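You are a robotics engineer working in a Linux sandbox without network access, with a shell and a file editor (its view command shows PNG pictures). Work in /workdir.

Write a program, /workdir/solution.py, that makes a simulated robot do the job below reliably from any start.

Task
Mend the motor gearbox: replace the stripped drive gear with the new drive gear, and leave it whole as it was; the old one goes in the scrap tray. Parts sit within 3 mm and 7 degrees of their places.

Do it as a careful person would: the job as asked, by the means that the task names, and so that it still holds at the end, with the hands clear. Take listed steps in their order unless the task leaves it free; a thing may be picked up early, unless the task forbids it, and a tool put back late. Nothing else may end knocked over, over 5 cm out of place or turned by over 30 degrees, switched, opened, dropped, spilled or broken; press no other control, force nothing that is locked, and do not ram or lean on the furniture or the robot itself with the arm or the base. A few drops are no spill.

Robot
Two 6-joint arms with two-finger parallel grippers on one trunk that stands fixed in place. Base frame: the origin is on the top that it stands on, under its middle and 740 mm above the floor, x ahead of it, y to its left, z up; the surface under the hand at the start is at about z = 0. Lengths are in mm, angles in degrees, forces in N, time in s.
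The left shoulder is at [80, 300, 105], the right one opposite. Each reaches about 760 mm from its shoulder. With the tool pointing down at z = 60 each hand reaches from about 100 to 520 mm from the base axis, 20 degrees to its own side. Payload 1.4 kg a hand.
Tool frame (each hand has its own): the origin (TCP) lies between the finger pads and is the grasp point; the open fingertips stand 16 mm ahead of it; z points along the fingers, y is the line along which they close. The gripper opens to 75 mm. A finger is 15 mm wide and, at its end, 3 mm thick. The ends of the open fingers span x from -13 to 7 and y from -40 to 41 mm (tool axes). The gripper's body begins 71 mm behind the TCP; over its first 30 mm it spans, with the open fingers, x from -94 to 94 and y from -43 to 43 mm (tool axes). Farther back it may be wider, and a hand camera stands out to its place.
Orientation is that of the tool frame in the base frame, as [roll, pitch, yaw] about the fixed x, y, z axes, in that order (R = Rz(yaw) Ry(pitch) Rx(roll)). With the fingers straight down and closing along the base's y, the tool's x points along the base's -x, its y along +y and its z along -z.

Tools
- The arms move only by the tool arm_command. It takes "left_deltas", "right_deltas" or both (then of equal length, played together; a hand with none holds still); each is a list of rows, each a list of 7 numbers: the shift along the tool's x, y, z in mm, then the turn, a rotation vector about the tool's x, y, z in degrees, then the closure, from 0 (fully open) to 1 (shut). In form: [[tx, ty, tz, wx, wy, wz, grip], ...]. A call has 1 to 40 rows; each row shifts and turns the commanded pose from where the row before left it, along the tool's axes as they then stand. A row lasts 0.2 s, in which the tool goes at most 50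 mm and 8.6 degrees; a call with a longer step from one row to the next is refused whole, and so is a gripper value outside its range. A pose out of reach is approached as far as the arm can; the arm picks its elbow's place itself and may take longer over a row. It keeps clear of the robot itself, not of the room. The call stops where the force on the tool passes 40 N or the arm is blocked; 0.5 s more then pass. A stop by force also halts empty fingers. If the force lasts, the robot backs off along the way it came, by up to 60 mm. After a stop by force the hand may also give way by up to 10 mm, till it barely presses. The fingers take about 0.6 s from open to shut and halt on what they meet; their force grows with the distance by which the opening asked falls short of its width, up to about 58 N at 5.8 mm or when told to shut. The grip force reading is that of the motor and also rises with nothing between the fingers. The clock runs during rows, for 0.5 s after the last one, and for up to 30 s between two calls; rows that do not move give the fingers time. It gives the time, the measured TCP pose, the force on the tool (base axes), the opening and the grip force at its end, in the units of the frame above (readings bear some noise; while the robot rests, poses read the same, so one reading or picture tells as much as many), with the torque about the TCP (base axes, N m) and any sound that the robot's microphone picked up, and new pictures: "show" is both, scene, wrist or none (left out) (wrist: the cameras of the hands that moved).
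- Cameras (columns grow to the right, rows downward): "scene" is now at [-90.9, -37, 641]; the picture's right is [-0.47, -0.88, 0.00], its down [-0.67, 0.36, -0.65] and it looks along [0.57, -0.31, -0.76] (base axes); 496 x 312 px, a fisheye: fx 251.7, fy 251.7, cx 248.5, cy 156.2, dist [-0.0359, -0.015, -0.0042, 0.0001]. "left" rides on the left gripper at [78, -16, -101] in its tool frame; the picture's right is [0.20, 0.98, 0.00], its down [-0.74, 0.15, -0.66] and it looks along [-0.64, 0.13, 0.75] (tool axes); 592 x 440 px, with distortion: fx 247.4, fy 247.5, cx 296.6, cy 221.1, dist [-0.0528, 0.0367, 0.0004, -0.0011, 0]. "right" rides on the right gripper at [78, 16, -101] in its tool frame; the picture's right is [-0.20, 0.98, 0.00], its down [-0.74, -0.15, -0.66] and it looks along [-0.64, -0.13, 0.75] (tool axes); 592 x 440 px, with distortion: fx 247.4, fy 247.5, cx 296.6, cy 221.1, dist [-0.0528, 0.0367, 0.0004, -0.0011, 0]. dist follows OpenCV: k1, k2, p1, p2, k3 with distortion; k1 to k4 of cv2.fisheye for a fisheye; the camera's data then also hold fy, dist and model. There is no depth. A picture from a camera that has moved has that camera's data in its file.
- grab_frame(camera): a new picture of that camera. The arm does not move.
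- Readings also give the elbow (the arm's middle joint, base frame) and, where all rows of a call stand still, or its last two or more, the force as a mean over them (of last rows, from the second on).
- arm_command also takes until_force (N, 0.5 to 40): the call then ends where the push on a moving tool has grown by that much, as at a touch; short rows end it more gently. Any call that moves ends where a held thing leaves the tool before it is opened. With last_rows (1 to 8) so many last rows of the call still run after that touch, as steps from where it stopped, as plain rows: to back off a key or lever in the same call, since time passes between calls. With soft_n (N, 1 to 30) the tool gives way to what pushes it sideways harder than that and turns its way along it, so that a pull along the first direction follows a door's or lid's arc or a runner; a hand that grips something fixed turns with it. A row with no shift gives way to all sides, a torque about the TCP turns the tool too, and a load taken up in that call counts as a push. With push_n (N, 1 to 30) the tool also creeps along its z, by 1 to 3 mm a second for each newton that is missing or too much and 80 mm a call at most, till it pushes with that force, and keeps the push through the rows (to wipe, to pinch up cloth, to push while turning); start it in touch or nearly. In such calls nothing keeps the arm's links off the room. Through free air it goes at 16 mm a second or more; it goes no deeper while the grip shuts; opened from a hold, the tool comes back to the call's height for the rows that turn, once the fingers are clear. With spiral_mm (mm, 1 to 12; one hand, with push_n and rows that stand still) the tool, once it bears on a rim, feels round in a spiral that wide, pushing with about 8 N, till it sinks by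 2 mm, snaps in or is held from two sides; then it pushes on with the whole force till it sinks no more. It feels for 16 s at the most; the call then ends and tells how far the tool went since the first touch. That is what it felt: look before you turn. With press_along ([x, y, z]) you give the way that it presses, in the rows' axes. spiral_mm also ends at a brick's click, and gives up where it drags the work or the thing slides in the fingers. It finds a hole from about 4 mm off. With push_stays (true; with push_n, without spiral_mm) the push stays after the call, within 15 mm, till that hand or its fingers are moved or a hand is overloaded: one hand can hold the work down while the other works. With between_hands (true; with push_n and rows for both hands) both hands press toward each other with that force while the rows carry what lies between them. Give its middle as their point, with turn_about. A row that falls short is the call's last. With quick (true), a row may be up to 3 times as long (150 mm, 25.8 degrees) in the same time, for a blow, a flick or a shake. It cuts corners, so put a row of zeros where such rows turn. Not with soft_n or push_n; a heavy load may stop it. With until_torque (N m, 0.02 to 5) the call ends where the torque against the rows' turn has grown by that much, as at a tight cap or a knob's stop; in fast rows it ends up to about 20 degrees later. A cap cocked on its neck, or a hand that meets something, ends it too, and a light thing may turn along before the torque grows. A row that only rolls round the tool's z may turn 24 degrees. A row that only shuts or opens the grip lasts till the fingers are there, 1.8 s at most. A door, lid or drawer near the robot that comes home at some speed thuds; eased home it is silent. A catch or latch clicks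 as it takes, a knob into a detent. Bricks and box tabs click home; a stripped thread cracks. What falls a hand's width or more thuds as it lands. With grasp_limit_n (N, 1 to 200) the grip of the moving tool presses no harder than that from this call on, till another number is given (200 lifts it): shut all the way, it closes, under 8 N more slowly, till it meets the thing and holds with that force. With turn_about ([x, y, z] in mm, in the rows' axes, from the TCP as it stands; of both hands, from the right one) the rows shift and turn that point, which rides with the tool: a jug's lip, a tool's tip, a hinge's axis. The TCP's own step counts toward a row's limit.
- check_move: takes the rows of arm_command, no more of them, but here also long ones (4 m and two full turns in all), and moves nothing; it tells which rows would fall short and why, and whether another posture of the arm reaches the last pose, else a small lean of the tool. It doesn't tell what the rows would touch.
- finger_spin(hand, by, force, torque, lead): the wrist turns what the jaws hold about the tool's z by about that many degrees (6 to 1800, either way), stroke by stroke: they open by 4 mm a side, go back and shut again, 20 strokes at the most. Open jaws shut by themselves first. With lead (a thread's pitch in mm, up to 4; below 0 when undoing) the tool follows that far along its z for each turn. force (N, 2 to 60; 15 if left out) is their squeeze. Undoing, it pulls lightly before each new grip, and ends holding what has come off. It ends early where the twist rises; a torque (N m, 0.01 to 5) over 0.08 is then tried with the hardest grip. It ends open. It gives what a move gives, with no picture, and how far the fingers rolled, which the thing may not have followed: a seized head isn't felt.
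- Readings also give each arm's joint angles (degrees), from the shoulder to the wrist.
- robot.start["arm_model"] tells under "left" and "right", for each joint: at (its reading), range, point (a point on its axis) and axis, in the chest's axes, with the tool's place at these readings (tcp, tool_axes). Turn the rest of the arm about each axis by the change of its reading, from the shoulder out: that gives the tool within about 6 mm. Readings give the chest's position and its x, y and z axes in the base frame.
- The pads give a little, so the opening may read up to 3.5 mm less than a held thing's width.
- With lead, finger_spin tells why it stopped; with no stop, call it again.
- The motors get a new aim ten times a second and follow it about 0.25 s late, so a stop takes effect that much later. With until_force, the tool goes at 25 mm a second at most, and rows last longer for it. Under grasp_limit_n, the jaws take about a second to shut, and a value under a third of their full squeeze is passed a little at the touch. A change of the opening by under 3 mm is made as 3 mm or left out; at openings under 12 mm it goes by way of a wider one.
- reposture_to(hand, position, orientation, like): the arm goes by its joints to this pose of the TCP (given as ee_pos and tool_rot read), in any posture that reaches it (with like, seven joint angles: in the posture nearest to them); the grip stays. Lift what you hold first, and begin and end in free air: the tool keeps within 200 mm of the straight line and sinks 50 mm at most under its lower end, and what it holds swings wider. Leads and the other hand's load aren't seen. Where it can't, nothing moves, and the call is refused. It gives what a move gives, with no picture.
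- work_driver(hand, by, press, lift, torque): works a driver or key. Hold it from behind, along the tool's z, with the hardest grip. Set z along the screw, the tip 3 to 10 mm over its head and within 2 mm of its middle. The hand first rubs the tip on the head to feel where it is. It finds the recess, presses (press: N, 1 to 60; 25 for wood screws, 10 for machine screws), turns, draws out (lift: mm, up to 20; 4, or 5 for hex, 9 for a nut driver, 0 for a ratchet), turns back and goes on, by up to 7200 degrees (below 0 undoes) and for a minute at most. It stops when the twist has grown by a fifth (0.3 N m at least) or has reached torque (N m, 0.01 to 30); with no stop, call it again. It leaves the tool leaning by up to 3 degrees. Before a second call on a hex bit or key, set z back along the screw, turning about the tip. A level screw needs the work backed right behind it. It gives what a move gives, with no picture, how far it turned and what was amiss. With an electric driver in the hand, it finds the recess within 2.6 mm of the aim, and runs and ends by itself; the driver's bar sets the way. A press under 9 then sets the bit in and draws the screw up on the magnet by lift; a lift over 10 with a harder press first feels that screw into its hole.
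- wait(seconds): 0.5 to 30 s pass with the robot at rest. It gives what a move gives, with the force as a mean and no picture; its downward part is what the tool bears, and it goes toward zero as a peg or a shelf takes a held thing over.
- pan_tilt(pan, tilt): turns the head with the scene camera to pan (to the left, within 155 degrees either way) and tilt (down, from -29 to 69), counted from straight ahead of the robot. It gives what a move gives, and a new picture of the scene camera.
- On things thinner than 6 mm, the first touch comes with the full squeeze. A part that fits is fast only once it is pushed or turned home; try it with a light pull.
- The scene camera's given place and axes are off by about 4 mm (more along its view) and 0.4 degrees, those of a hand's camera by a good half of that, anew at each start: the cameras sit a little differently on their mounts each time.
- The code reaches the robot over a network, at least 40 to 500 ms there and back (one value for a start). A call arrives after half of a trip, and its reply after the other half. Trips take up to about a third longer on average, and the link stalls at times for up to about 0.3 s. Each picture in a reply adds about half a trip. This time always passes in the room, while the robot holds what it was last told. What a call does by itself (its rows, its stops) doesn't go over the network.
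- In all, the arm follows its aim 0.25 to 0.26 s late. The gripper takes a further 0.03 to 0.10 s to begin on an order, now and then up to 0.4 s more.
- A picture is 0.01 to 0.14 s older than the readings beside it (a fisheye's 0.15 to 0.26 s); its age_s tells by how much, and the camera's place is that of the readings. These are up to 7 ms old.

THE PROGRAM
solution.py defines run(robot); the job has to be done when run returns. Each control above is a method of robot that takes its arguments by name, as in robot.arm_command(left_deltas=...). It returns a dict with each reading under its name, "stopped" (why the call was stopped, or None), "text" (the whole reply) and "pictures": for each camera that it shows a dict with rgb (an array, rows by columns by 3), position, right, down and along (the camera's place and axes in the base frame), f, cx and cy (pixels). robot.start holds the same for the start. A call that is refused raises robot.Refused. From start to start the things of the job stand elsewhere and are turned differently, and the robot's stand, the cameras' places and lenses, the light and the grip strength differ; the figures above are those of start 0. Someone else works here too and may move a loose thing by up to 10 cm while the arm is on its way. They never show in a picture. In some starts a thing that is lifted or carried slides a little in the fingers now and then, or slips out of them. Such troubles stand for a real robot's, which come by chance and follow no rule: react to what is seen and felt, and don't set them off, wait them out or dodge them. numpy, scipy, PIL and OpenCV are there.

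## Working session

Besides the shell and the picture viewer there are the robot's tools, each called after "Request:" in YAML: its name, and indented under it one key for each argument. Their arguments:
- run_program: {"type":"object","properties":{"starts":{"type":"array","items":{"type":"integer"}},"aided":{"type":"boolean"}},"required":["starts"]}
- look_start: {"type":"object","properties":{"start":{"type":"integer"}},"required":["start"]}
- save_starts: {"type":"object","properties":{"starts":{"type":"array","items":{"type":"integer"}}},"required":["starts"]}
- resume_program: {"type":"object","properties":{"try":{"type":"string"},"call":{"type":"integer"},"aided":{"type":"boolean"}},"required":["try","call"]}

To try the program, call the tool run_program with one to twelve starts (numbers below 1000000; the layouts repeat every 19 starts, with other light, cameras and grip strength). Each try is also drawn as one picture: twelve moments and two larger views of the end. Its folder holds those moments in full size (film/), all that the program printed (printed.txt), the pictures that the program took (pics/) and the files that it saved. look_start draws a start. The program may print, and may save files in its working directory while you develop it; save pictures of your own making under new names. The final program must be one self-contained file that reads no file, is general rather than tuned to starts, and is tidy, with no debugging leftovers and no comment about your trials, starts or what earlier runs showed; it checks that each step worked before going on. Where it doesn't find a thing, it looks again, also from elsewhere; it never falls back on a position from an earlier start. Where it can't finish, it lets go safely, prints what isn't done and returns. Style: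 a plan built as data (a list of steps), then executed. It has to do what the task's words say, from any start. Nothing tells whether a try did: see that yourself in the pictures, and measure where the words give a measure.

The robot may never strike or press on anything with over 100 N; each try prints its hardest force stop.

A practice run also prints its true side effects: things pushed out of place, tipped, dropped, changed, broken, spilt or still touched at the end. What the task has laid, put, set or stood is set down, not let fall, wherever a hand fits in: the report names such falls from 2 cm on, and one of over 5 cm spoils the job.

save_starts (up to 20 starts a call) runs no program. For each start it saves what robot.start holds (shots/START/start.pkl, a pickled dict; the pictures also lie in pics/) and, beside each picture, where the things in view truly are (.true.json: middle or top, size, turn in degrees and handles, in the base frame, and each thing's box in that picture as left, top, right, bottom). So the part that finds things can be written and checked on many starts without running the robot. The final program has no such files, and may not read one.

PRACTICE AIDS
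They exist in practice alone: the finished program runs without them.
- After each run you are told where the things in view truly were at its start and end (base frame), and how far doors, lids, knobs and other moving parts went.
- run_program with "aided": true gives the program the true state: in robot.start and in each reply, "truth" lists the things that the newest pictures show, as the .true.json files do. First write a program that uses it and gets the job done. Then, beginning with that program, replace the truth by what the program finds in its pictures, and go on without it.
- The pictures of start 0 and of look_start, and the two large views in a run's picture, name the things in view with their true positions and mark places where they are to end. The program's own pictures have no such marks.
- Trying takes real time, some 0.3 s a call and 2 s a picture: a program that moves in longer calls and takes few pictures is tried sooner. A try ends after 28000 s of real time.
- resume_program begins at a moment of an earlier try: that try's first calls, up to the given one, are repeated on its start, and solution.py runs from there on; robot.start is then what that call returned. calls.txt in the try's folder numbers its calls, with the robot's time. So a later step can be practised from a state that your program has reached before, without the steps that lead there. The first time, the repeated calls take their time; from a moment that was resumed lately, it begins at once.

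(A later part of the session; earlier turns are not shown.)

```bash
cd /workdir; wc -l src/* dev/*; cat src/a_head.py src/b_shape.py src/c_models.py
```

```text
   104 src/a_head.py
   108 src/b_shape.py
    83 src/c_models.py
   209 src/d_view.py
    93 src/e_belief.py
   262 src/f_arm.py
   162 src/g_bench.py
   166 src/h_plan.py
   169 src/i_skill.py
    33 src/j_run.py
    77 dev/ba.py
  4553 dev/ba1.pkl
    61 dev/ba1.py
    64 dev/base.py
     2 dev/bl.py
    11 dev/crop.py
    30 dev/dbg.py
    15 dev/e1.py
    43 dev/e2.py
    53 dev/e3.py
    75 dev/e4.py
    94 dev/e5.py
    19 dev/e6.py
     4 dev/ed.py
    58 dev/fing.py
    33 dev/geo.py
    17 dev/grid.py
    30 dev/k2.py
    44 dev/kin.py
     8 dev/ld.py
    50 dev/main.py
     2 dev/mk.sh
    15 dev/mont.py
    50 dev/pl.py
    11 dev/st.py
    12 dev/t.py
     5 dev/unpack.py
    14 dev/vz.py
  6839 total
from dataclasses import dataclass
from itertools import islice, product

import cv2
import numpy as np
from scipy.linalg import block_diag
from scipy.spatial import ConvexHull
from scipy.spatial.transform import Rotation


# ----------------------------------------------------------------------------- frames

UP = np.array([0.0, 0.0, 1.0])


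def turn(vector):
    """The rotation matrix of a rotation vector in degrees."""
    return cv2.Rodrigues(np.radians(np.asarray(vector, float)))[0]


def turn_of(rotation):
    """The rotation vector, in degrees, of a rotation matrix."""
    return Rotation.from_matrix(rotation).as_rotvec(degrees=True)


def frame(place=(0, 0, 0), rotation=None):
    pose = np.eye(4)
    pose[:3, 3] = place
    if rotation is not None:
        pose[:3, :3] = rotation
    return pose


def upright(x, y, yaw=0.0, z=0.0):
    return frame((x, y, z), turn((0, 0, yaw)))


def inverse(pose):
    return frame(-pose[:3, :3].T @ pose[:3, 3], pose[:3, :3].T)


def carry(pose, points):
    return np.asarray(points, float) @ pose[:3, :3].T + pose[:3, 3]


def nudge(six):
    """The frame of a shift (mm) and a turn (degrees)."""
    return frame(six[:3], turn(six[3:]))


def shifted(pose, by):
    return frame(pose[:3, 3] + by, pose[:3, :3])


def above(pose, height):
    return shifted(pose, UP * height)


def gap_between(pose, other):
    """The shift (mm) and the turn (degrees), in base axes, that take `pose` to `other`."""
    return np.r_[other[:3, 3] - pose[:3, 3], turn_of(other[:3, :3] @ pose[:3, :3].T)]


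def span(pose, other):
    """How far apart two poses are, a degree counting as 6 mm."""
    gap = gap_between(pose, other)
    return max(np.linalg.norm(gap[:3]), 6 * np.linalg.norm(gap[3:]), 1e-6)


def toward(pose, other, share):
    gap = share * gap_between(pose, other)
    return frame(pose[:3, 3] + gap[:3], turn(gap[3:]) @ pose[:3, :3])


def heading(vector):
    return float(np.degrees(np.arctan2(vector[1], vector[0])))


def bearing(angle):
    return np.array([np.cos(np.radians(angle)), np.sin(np.radians(angle)), 0.0])


def wrap(angle, period=360.0):
    return (angle + period / 2) % period - period / 2


def lean_of(pose):
    """The angle, in degrees, between a frame's z and the upright."""
    return float(np.degrees(np.arccos(np.clip(pose[2, 2], -1, 1))))


def unit(vectors):
    return vectors / np.maximum(np.linalg.norm(vectors, axis=-1, keepdims=True), 1e-9)


def tool_axes(course, pitch):
    """Fingers that close level and point `pitch` degrees below the heading `course`."""
    return turn((0, 0, course)) @ turn((0, 90 + pitch, 0))


def course_of(tool):
    return heading(tool[:3, 1]) - 90


# ----------------------------------------------------------------------------- shapes

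def tone(rgb):
    """Log brightness, warmth and greenness: their steps outlast a change of light."""
    log = np.log(np.asarray(rgb, np.float32) + 20)
    red, green, blue = log[..., 0], log[..., 1], log[..., 2]
    return np.stack([0.2 * red + 0.3 * green + 0.1 * blue, red - blue,
                     1.5 * (green - 0.5 * (red + blue))], axis=-1)


COLOURS = {  # a face that looks up, a face that looks sideways
    "table": ((132, 132, 138), (132, 132, 138)),
    "iron": ((85, 85, 92), (55, 56, 62)),
    "black": ((62, 62, 64), (35, 35, 37)),
    "blue": ((62, 64, 75), (45, 50, 62)),
    "orange": ((210, 95, 55), (175, 70, 38)),
    "copper": ((160, 72, 28), (140, 60, 20)),
    "zinc": ((170, 170, 168), (125, 125, 123)),
    "steel": ((165, 163, 160), (115, 110, 105)),
    "brass": ((190, 155, 70), (140, 110, 45)),
    "seal": ((75, 120, 200), (75, 120, 200)),
    "rust": ((105, 70, 48), (70, 42, 24)),
    "ratchet": ((140, 135, 130), (68, 68, 78)),
    "bush": ((140, 85, 15), (140, 85, 15)),
    "pine": ((205, 170, 115), (145, 115, 72)),
    "oak": ((190, 138, 88), (128, 80, 40)),
    "red": ((150, 28, 28), (120, 20, 20)),
    "hole": ((45, 35, 28), (45, 35, 28)),
}
TONES = {name: tone(faces) for name, faces in COLOURS.items()}


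class Solid:
    """An upright prism whose outline is a rectangle (half sides a, b) grown by r.

    `edges` names those worth looking for: t(op), f(oot), s(ides). A `hollow` one is open at the top.
    """

    def __init__(self, colour, z0, z1, r, x=0.0, y=0.0, a=0.0, b=0.0, edges="tfs", hollow=False):
        self.colour, self.edges, self.hollow = colour, edges, hollow
        self.z0, self.z1, self.r = z0, z1, r
        self.centre, self.half = np.array([x, y], float), np.array([a, b], float)
        angles = np.radians(np.arange(0, 360, 10 if r > 3 else 45))
        normals = np.c_[np.cos(angles), np.sin(angles), 0 * angles]
        reach = normals[:, :2] @ self.centre + np.abs(normals[:, :2]) @ self.half + r - 0.25
        self.planes = np.vstack([[0, 0, 1, -z1], [0, 0, -1, z0], np.c_[normals, -reach]])
        self.middle = np.array([x, y, (z0 + z1) / 2])
        self.bound = np.hypot(np.hypot(a, b) + r, (z1 - z0) / 2) + 1
        self.rim = self.outline()

    def outline(self):
        """The middles and the runs of short pieces round the outline."""
        step = np.clip((self.r + self.half.max()) / 10, 1.0, 5.0)
        signs = np.array([(1, 1), (-1, 1), (-1, -1), (1, -1), (1, 1)])
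        knots = []
        for k in range(4):
            angles = np.linspace(k, k + 1, 2 + int(self.r * np.pi / 2 / step)) * np.pi / 2
            arc = signs[k] * self.half + self.r * np.c_[np.cos(angles), np.sin(angles)]
            side = (signs[k + 1] - signs[k]) * self.half
            count = int(np.ceil(np.linalg.norm(side) / step))
            knots += [*arc[:-1], *(arc[-1] + side * i / count for i in range(count))]
        runs = np.roll(knots, -1, axis=0) - knots
        return self.centre + knots + runs / 2, runs

    def samples(self, eye):
        """For each edge seen from `eye`, the middles and the runs of its pieces."""
        middles, runs = self.rim
        lines = [(np.c_[middles, np.full(len(runs), z)], np.c_[runs, np.zeros(len(runs))])
                 for kind, z in (("t", self.z1), ("f", self.z0)) if kind in self.edges]
        if "s" in self.edges:
            rays = middles - eye[:2]
            ahead = self.centre - eye[:2]
            aside = np.arctan2(rays @ (-ahead[1], ahead[0]), rays @ ahead)
            count = max(2, int((self.z1 - self.z0) / 2))
            run = UP * (self.z1 - self.z0) / count
            for widest in middles[[aside.argmin(), aside.argmax()]]:
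                lines.append((np.r_[widest, self.z0] + np.outer(np.arange(count) + 0.5, run),
                              np.tile(run, (count, 1))))
        return lines

    def distance(self, points):
        beyond = np.abs(points[:, :2] - self.centre) - self.half
        aside = np.linalg.norm(np.maximum(beyond, 0), axis=1) + np.minimum(beyond.max(axis=1), 0) - self.r
        over = np.maximum(self.z0 - points[:, 2], points[:, 2] - self.z1)
        return np.hypot(np.maximum(np.abs(aside) if self.hollow else aside, 0), np.maximum(over, 0))


def block(colour, z0, z1, length, width, bevel=0.5, **more):
    return Solid(colour, z0, z1, bevel, a=length / 2 - bevel, b=width / 2 - bevel, **more)


def patch(colour, z, r, **more):
    """A round mark or the mouth of a hole on a face that looks up."""
    return Solid(colour, z - 0.1, z + 0.02, r, **{"edges": "t", **more})


def entry(planes, eye, rays, hollow=False):
    """Where rays from `eye` meet a convex body (inf if never), and by which plane they enter it."""
    height = planes[:, :3] @ eye + planes[:, 3]
    slope = rays @ planes[:, :3].T
    slope[np.abs(slope) < 1e-9] = 1e-9
    at = -height / slope
    inward = np.where(slope < 0, at, -np.inf)
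    first, last = inward.max(axis=1), np.where(slope > 0, at, np.inf).min(axis=1)
    plane = inward.argmax(axis=1)
    return np.where((first < last) & (last > 0), np.where(hollow & (plane == 0), last, first), np.inf), plane


SPINDLE, MOTOR = -13.0, 13.0
SHAPES = {
    "case": [block("iron", 0, 14.8, 131.7, 109.7, 1.5, edges="t"),
             Solid("iron", 14.8, 25, 26.3, x=SPINDLE, edges="f"),
             Solid("orange", 25, 52, 19, x=SPINDLE, edges=""),
             Solid("orange", 52, 61.5, 27.9, a=13.1, edges="ts"),
             Solid("zinc", 61.6, 66, 24.5, a=13, edges="", hollow=True),
             patch("bush", 61.7, 5.3, x=MOTOR),
             Solid("steel", 62, 68, 8, x=SPINDLE, edges=""),
             Solid("steel", 68, 102, 5, x=SPINDLE, edges="s")],
    "cover": [Solid("zinc", 0, 47.5, 28.1, a=13), patch("hole", 47.5, 5.8, x=MOTOR)],
    "coil": [Solid("black", 0, 5.1, 25.8), Solid("copper", 5.1, 8.4, 24, edges=""),
             Solid("black", 8.4, 44, 25.8, edges="tf"), Solid("blue", 10.5, 41.5, 27.3, edges="s"),
             Solid("copper", 44, 47.5, 24, edges=""), Solid("black", 47.5, 52, 25.8), patch("hole", 52, 19.5)],
    "armature": [Solid("steel", 0, 6, 2.4, edges=""), Solid("steel", 6, 27, 3.85, edges="s"),
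                 Solid("steel", 27, 54.2, 4.9, edges="s"), Solid("black", 54.2, 61.2, 16.9, edges="fs"),
                 Solid("copper", 65.3, 71.3, 15, edges="f"), Solid("blue", 71.3, 104.5, 17.3),
                 Solid("copper", 104.5, 112, 15, edges=""), Solid("copper", 112, 125.1, 10.9, edges="ts"),
                 Solid("steel", 125.1, 137.5, 3.9, edges="s")],
    "bearing": [Solid("steel", 0, 7.8, 12.6, edges="fs"), patch("seal", 7.82, 11), patch("steel", 7.84, 7.4),
                patch("hole", 7.86, 5.3)],
    "ratchet": [Solid("ratchet", 0, 7.5, 16.1), patch("blue", 7.52, 8.75)],
    "spacer": [Solid("brass", 0, 7.2, 10.1), patch("hole", 7.2, 5.9)],
    "old gear": [Solid("rust", 0, 10, 21.4), patch("hole", 10, 5.45)],
    "new gear": [Solid("steel", 0, 10, 21.4), patch("hole", 10, 5.3)],
    "board": [block("pine", 0, 9, 270.2, 230, edges="t"), block("oak", 9, 24.4, 270.2, 7.7, y=111.2),
              *(Solid("oak", 9, 21, 13, x=x, y=-80, edges="") for x in (-94, -31, 31, 94))],
    "rest": [block("oak", 9, 64.5, 29.3, 29.3), patch("hole", 64.5, 5.65)],
    "spares": [block("pine", 0, 9, 90, 90, edges="t"), block("oak", 9, 24.4, 90, 7.6, y=41.3),
               Solid("oak", 9, 17, 13, y=-5, edges="")],
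    "tray": [block("red", 4, 28, 109.2, 109.2, 12, edges="t", hollow=True)],
}
ROBOT = [Solid("iron", 0, 92, 1, a=49, b=330), Solid("iron", 0, 600, 84, x=-77),
         *(Solid("iron", 0, 150, 60, x=68, y=y) for y in (300, -300))]
PARKED_ARM = Solid("iron", 200, 600, 75, x=-130, a=120)  # about the point on the table under its tool


@dataclass(frozen=True)
class Part:
    """How a loose part is held."""
    width: float
    weight: float
    toe: float  # the height of the fingertips over its foot
    pitches: tuple  # of the fingers, the best first
    round: bool = True


RING_PITCHES = (80, 72, 64, 58)
PARTS = {
    "coil": Part(54.3, 4.0, 20, (56, 52)),
    "armature": Part(34.1, 2.5, 76, (60, 56, 52)),
    "cover": Part(55.5, 1.4, 10, (75, 82, 68, 88, 60), round=False),
    "bearing": Part(25.5, 0.2, 1.5, RING_PITCHES),
    "ratchet": Part(31.5, 0.4, 1.5, RING_PITCHES),
    "spacer": Part(19.7, 0.15, 1.5, RING_PITCHES),
    "old gear": Part(42.3, 0.9, 1.5, RING_PITCHES),
    "new gear": Part(42.3, 0.9, 1.5, RING_PITCHES),
}


@dataclass(frozen=True)
class Socket:
    """The place of a part's foot on another thing, and the heights at which to stop on the way down to it."""
    place: tuple
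    stops: tuple  # the first is just over the mouth; the others are just over or just past a narrow spot


ON_SPINDLE = (106.5, 98)
SOCKETS = {
    ("coil", "case"): Socket((MOTOR, 0, 110), (198, 172, 155, 121)),
    ("armature", "case"): Socket((MOTOR, 0, 56), (114, 100, 86, 78, 66)),
    ("cover", "case"): Socket((0, 0, 62), (107, 82, 70)),
    ("bearing", "case"): Socket((SPINDLE, 0, 95), ON_SPINDLE),
    ("ratchet", "case"): Socket((SPINDLE, 0, 86), ON_SPINDLE),
    ("spacer", "case"): Socket((SPINDLE, 0, 78), ON_SPINDLE),
    ("old gear", "case"): Socket((SPINDLE, 0, 68), ON_SPINDLE),
    ("new gear", "case"): Socket((SPINDLE, 0, 68), ON_SPINDLE),
    ("armature", "rest"): Socket((0, 0, 10.6), (68.5, 54, 41, 33)),
    ("new gear", "spares"): Socket((0, -5, 17), (32,)),
}
FLOORS = {"board": (9, 135, 107), "spares": (9, 45, 37), "tray": (4, 48, 48)}  # height, half length, half width
```

```bash
cd /workdir; cat src/d_view.py src/e_belief.py
```

```text
# ----------------------------------------------------------------------------- pictures

class View:
    """One picture with its lens; `blinds` are convex bodies that hide what lies behind them."""

    def __init__(self, picture, blinds=()):
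        self.focal = np.array([picture["f"], picture["fy"]])
        self.centre = np.array([picture["cx"], picture["cy"]]) - 0.5
        self.dist = np.asarray(picture["dist"], float)
        self.fisheye = picture["model"] == "fisheye"
        self.blinds = list(blinds)
        rgb = np.asarray(picture["rgb"], np.float32)
        self.size = np.array(rgb.shape[1::-1])
        self.smooth = cv2.GaussianBlur(rgb, (0, 0), 0.6)
        self.tones = {}

    def tone(self, blur):
        if blur not in self.tones:
            self.tones[blur] = cv2.GaussianBlur(tone(self.smooth), (0, 0), blur)
        return self.tones[blur]

    def project(self, points):
        k = self.dist
        if self.fisheye:
            radius = np.maximum(np.hypot(points[..., 0], points[..., 1]), 1e-9)
            angle = np.arctan2(radius, points[..., 2])
            flat = points[..., :2] * (angle * np.polyval([*k[::-1], 1], angle ** 2) / radius)[..., None]
        else:
            x, y = (np.clip(points[..., i] / np.maximum(points[..., 2], 1.0), -2, 2) for i in (0, 1))
            r2 = x * x + y * y
            gain = 1 + r2 * (k[0] + r2 * (k[1] + r2 * k[4]))
            flat = np.stack([x * gain + 2 * k[2] * x * y + k[3] * (r2 + 2 * x * x),
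                             y * gain + 2 * k[3] * x * y + k[2] * (r2 + 2 * y * y)], axis=-1)
        return self.centre + self.focal * flat

    def inside(self, pixels, margin=5):
        return ((pixels > margin) & (pixels < self.size - 1 - margin)).all(axis=-1)

    @staticmethod
    def read(image, pixels):
        pixels = pixels.astype(np.float32)
        return cv2.remap(image, pixels[..., 0], pixels[..., 1], cv2.INTER_LINEAR,
                         borderMode=cv2.BORDER_REPLICATE)


def cast(rays, shapes, poses):
    """The distance and the tone of the first solid that each ray meets."""
    depth = np.full(len(rays), np.inf)
    tones = np.tile(TONES["table"][0], (len(rays), 1))
    for solids, pose in zip(shapes, poses):
        eye, local = inverse(pose)[:3, 3], rays @ pose[:3, :3]
        for solid in solids:
            ahead = solid.middle - eye
            near = np.flatnonzero(local @ ahead > np.sqrt(max(ahead @ ahead - solid.bound ** 2, 0)))
            if len(near):
                at, plane = entry(solid.planes, eye, local[near], solid.hollow)
                nearer = at < depth[near]
                depth[near[nearer]] = at[nearer]
                tones[near[nearer]] = TONES[solid.colour][np.minimum(plane[nearer], 1)]
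    return depth, tones


class Edges:
    """Pieces of edge in the camera's frame, each with the step of tone expected across it."""

    def __init__(self, view, points, runs, steps, body, line):
        self.points, self.step, self.body, self.line = points, steps, body, line
        self.pixels = view.project(points)
        self.slopes = np.stack([view.project(points + axis) - self.pixels for axis in 0.1 * np.eye(3)],
                               axis=-1) / 0.1
        along = np.einsum("nij,nj->ni", self.slopes, runs)
        self.normal = unit(along[:, ::-1] * (-1, 1))
        self.length = np.linalg.norm(along, axis=1)

    def motion(self, twists):
        """Pixels moved for a unit of each parameter, given each body's (shift, turn) for it."""
        twist = twists[self.body]
        moved = twist[:, :, :3] + np.cross(twist[:, :, 3:], self.points[:, None])
        return self.slopes @ moved.transpose(0, 2, 1)

    def likeness(self, view, moves, gap, chosen=slice(None)):
        """How like the expected steps of tone those in the picture are, from -1 to 1."""
        image, pixels = view.tone(gap / 2), self.pixels[chosen] + moves
        aside, step = gap * self.normal[chosen], self.step[chosen]
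        seen = view.read(image, pixels + aside) - view.read(image, pixels - aside)
        return 2 * (seen * step).sum(-1) / ((seen ** 2).sum(-1) + (step ** 2).sum(-1) + 0.01)

    def match(self, view, spread):
        """For each piece, the offset along its normal to the likeliest edge, and its worth."""
        offsets = np.arange(-np.ceil(2.5 * spread) - 2, np.ceil(2.5 * spread) + 2.1, 0.5)
        line = self.pixels[:, None] + offsets[None, :, None] * self.normal[:, None]
        along = (self.normal[:, ::-1] * (1, -1))[:, None]
        profile = sum(view.read(view.smooth, line + s * along) for s in (-1, 0, 1)) / 3
        strength = np.linalg.norm(profile[:, 3:-1] - profile[:, 1:-3], axis=-1)
        before, peak, after = strength[:, :-2], strength[:, 1:-1], strength[:, 2:]
        tones = tone(profile)
        seen, step = tones[:, 6:] - tones[:, :-6], self.step[:, None]
        agree = (seen * step).sum(-1) / np.sqrt(((seen ** 2).sum(-1) + 0.003) * ((step ** 2).sum(-1) + 0.003))
        sure = np.clip(np.linalg.norm(step, axis=-1) / 0.3, 0, 1)
        worth = (1 - sure) * 0.6 + sure * np.clip(agree, 0, 1) ** 2
        worth = worth * peak ** 2 / (peak ** 2 + 100) * ((peak >= before) & (peak > after))
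        best = (worth * np.exp(-0.5 * (offsets[3:-3] / spread) ** 2)).argmax(axis=1)
        at = np.arange(len(best)), best
        bend = np.minimum(before[at] - 2 * peak[at] + after[at], -1e-6)
        return offsets[3:-3][best] + 0.25 * np.clip((before[at] - after[at]) / bend, -1, 1), worth[at]


def pieces(shapes, poses):
    """All pieces of edge of the shapes: their middles, runs, bodies and lines."""
    points, runs, owners = [], [], []
    for body, (solids, pose) in enumerate(zip(shapes, poses)):
        eye = inverse(pose)[:3, 3]
        for solid in solids:
            for middles, steps in solid.samples(eye):
                points.append(carry(pose, middles))
                runs.append(steps @ pose[:3, :3].T)
                owners.append(np.tile((body, len(owners)), (len(steps), 1)))
    return np.vstack(points), np.vstack(runs), *np.vstack(owners).T


def sight(view, shapes, poses, first=None):
    """The edges that the shapes, or the `first` few of them, would show at these poses in the camera's frame."""
    points, runs, body, line = pieces(shapes[:first], poses)
    kept = np.flatnonzero((points[:, 2] > 20) & view.inside(view.project(points)))
    rays, distance = unit(points[kept]), np.linalg.norm(points[kept], axis=1)
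    clear = cast(rays, shapes, poses)[0] > distance - 1.2
    for planes in view.blinds:
        clear &= entry(planes, np.zeros(3), rays)[0] > distance
    kept, rays, distance = kept[clear], rays[clear], distance[clear]
    aside = unit(np.cross(rays, runs[kept])) * 1.3 / view.focal[0]
    (depth_a, tone_a), (depth_b, tone_b) = (cast(unit(rays + s * aside), shapes, poses) for s in (1, -1))
    clear = np.maximum(depth_a, depth_b) > distance - 3
    kept = kept[clear]
    edges = Edges(view, points[kept], runs[kept], (tone_a - tone_b)[clear], body[kept], line[kept])
    edges.kept = kept
    return edges


def twists_of(place, values):
    """Each body's motion in the camera's frame for a unit of each parameter."""
    backs = np.array([inverse(pose) for pose in place(values)])
    change = np.array([place(values + step) for step in 0.01 * np.eye(len(values))]) @ backs - np.eye(4)
    return change[:, :, (0, 1, 2, 2, 0, 1), (3, 3, 3, 1, 2, 0)].transpose(1, 0, 2) / 0.01


def search(view, see, place, mean, cov, rng):
    """The likeliest parameters within the whole doubt `cov`, by narrowing random trials."""
    values, spread, weigh = mean, cov, np.linalg.inv(cov)
    edges = None
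    for gap in (6, 6, 4, 4, 3, 2, 2):
        if edges is None:
            edges = see(place(values))
            weight = edges.length * np.clip(np.linalg.norm(edges.step, axis=1), 0, 0.5)
            if weight.sum() < 5:
                break
            chosen = rng.choice(len(weight), 250, p=weight / weight.sum())
            motion = edges.motion(twists_of(place, values))[chosen].reshape(-1, len(mean))
            seen = motion.T @ motion / len(chosen)
        if np.sqrt((seen * spread).sum()) < max(gap / 3, 1.5):
            continue
        trials = rng.standard_normal((1200, len(mean))) @ np.linalg.cholesky(spread).T
        trials[0] = 0
        moves = (trials @ motion.T).reshape(len(trials), -1, 2)
        off = values + trials - mean
        score = edges.likeness(view, moves, gap, chosen).mean(axis=1) - 0.003 * ((off @ weigh) * off).sum(axis=1)
        best = trials[np.argsort(-score)[:40]]
        step = best[:6].mean(axis=0)
        scatter = ((best - step) @ seen * (best - step)).sum(axis=1).mean()
        values, edges = values + step, None
        spread = np.linalg.inv(weigh + seen * 6 / max(scatter, 0.5 * gap ** 2))
    return values


@dataclass
class Fit:
    values: np.ndarray
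    cov: np.ndarray
    shown: np.ndarray  # for each body, the pixels of edge that it should show
    found: np.ndarray  # and the share of them that the picture bears out
    edges: Edges

    def score(self):
        return self.shown @ (self.found - 0.3)


def refine(view, see, place, mean, cov, values, spreads=(3, 2, 1.3, 1, 0.8)):
    """Settles the parameters on the picture's edges, as a Kalman update of (mean, cov)."""
    weigh, twists = np.linalg.inv(cov), twists_of(place, values)
    for spread in spreads:
        edges = see(place(values))
        if len(edges.body) < 10:
            return Fit(mean, cov, np.zeros(len(twists)), np.zeros(len(twists)), edges)
        offset, worth = edges.match(view, spread)
        slope = np.einsum("ni,nik->nk", edges.normal, edges.motion(twists))
        share = edges.length / (4 + np.bincount(edges.line, edges.length)[edges.line] / 12)
        change = np.zeros(len(values))
        for _ in range(4):
            miss = offset - slope @ change
            weight = share * worth / (1 + (miss / (0.7 * spread)) ** 2) ** 2 / 0.5 ** 2
            gain = weigh + slope.T @ (slope * weight[:, None])
            change = np.linalg.solve(gain, slope.T @ (weight * offset) + weigh @ (mean - values))
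        values = values + change
    edges.miss, edges.weight, edges.worth = miss, weight, worth
    clear = edges.length * np.clip(np.linalg.norm(edges.step, axis=1) / 0.3, 0.1, 1)
    shown = np.bincount(edges.body, clear, len(twists))
    found = np.bincount(edges.body, clear * (np.abs(miss) < 1.0) * (worth > 0.25), len(twists))
    return Fit(values, np.linalg.inv(gain), shown, found / np.maximum(shown, 1), edges)


# ----------------------------------------------------------------------------- belief

class Belief:
    """Blocks of corrections to the arms and to the things' places, with their joint covariance."""

    def __init__(self):
        self.mean, self.cov = np.zeros(0), np.zeros((0, 0))

    def add(self, doubt):
        self.mean = np.r_[self.mean, np.zeros(len(doubt))]
        self.cov = block_diag(self.cov, np.diag(np.square(doubt, dtype=float)))
        return np.arange(len(self.mean) - len(doubt), len(self.mean))

    def blur(self, block, doubt):
        self.cov[block, block] += np.square(doubt)

    def fade(self, block, keep, doubt):
        """Keeps the share `keep` of what was learnt about a block that strays by `doubt`."""
        keep = np.broadcast_to(keep, len(block))
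        self.mean[block] *= keep
        self.cov[block] *= keep[:, None]
        self.cov[:, block] *= keep
        self.blur(block, np.sqrt(1 - keep ** 2) * doubt)

    def part(self, chosen):
        return self.mean[chosen], self.cov[np.ix_(chosen, chosen)]

    def learn(self, chosen, mean, cov):
        """Takes in a better estimate of the chosen entries."""
        old_mean, old_cov = self.part(chosen)
        gain = np.linalg.solve(old_cov, self.cov[chosen]).T
        self.mean = self.mean + gain @ (mean - old_mean)
        self.cov = self.cov + gain @ (cov - old_cov) @ gain.T
        self.cov = (self.cov + self.cov.T) / 2

    def observe(self, slopes, seen, doubt):
        """Takes in measurements that are linear in the state."""
        gain = np.linalg.solve(slopes @ self.cov @ slopes.T + np.diag(np.square(doubt)), slopes @ self.cov).T
        self.mean = self.mean + gain @ (seen - slopes @ self.mean)
        self.cov = self.cov - gain @ slopes @ self.cov


def flat(shift, yaw=0.0):
    """The doubt about a thing that stands on a level face."""
    return np.maximum((shift, shift, 0.05, 0.02, 0.02, yaw), 0.02)


class Thing:
    """A rigid thing at the place `seat` on its parent: another thing, a hand, or None for the table."""

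    def __init__(self, name, belief):
        self.name, self.shape, self.belief = name, SHAPES[name], belief
        self.block = belief.add(np.ones(6))
        self.parent, self.seat, self.doubt, self.pivot, self.last_seen = None, None, None, None, None
        self.height = max(solid.z1 for solid in self.shape)
        self.outline = np.vstack([np.c_[rim, np.full(len(rim), z)] for solid in self.shape for z in (solid.z0, solid.z1)
                                  for rim in [solid.rim[0][::1 + len(solid.rim[0]) // 16]]])
        self.radius = np.linalg.norm(self.outline[:, :2], axis=1).max()

    def put(self, parent, seat, doubt, pivot=frame()):
        """Sets its place anew, with a doubt that is given along and about the axes of `pivot`."""
        self.parent, self.seat, self.doubt, self.pivot = parent, seat, np.asarray(doubt, float), pivot
        self.belief.fade(self.block, 0.0, self.doubt)

    def pose(self, state=None):
        state = self.belief.mean if state is None else state
        local = self.seat @ self.pivot @ nudge(state[self.block]) @ inverse(self.pivot)
        return local if self.parent is None else self.parent.pose(state) @ local

    def blocks(self):
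        """The entries of the belief that its pose depends on."""
        return self.block if self.parent is None else np.r_[self.block, self.parent.blocks()]

    def known(self):
        return all(thing.seat is not None for thing in self.lineage())

    def socket(self):
        """The socket that it sits in, if any."""
        return socket_of(self, self.parent)

    def lineage(self):
        """The things that it rides on, from the table up, and itself."""
        return (self.parent.lineage() if isinstance(self.parent, Thing) else []) + [self]


def socket_of(part, parent):
    return SOCKETS.get((part.name, parent.name)) if isinstance(parent, Thing) else None


def pose_of(parent):
    return np.eye(4) if parent is None else parent.pose()
```

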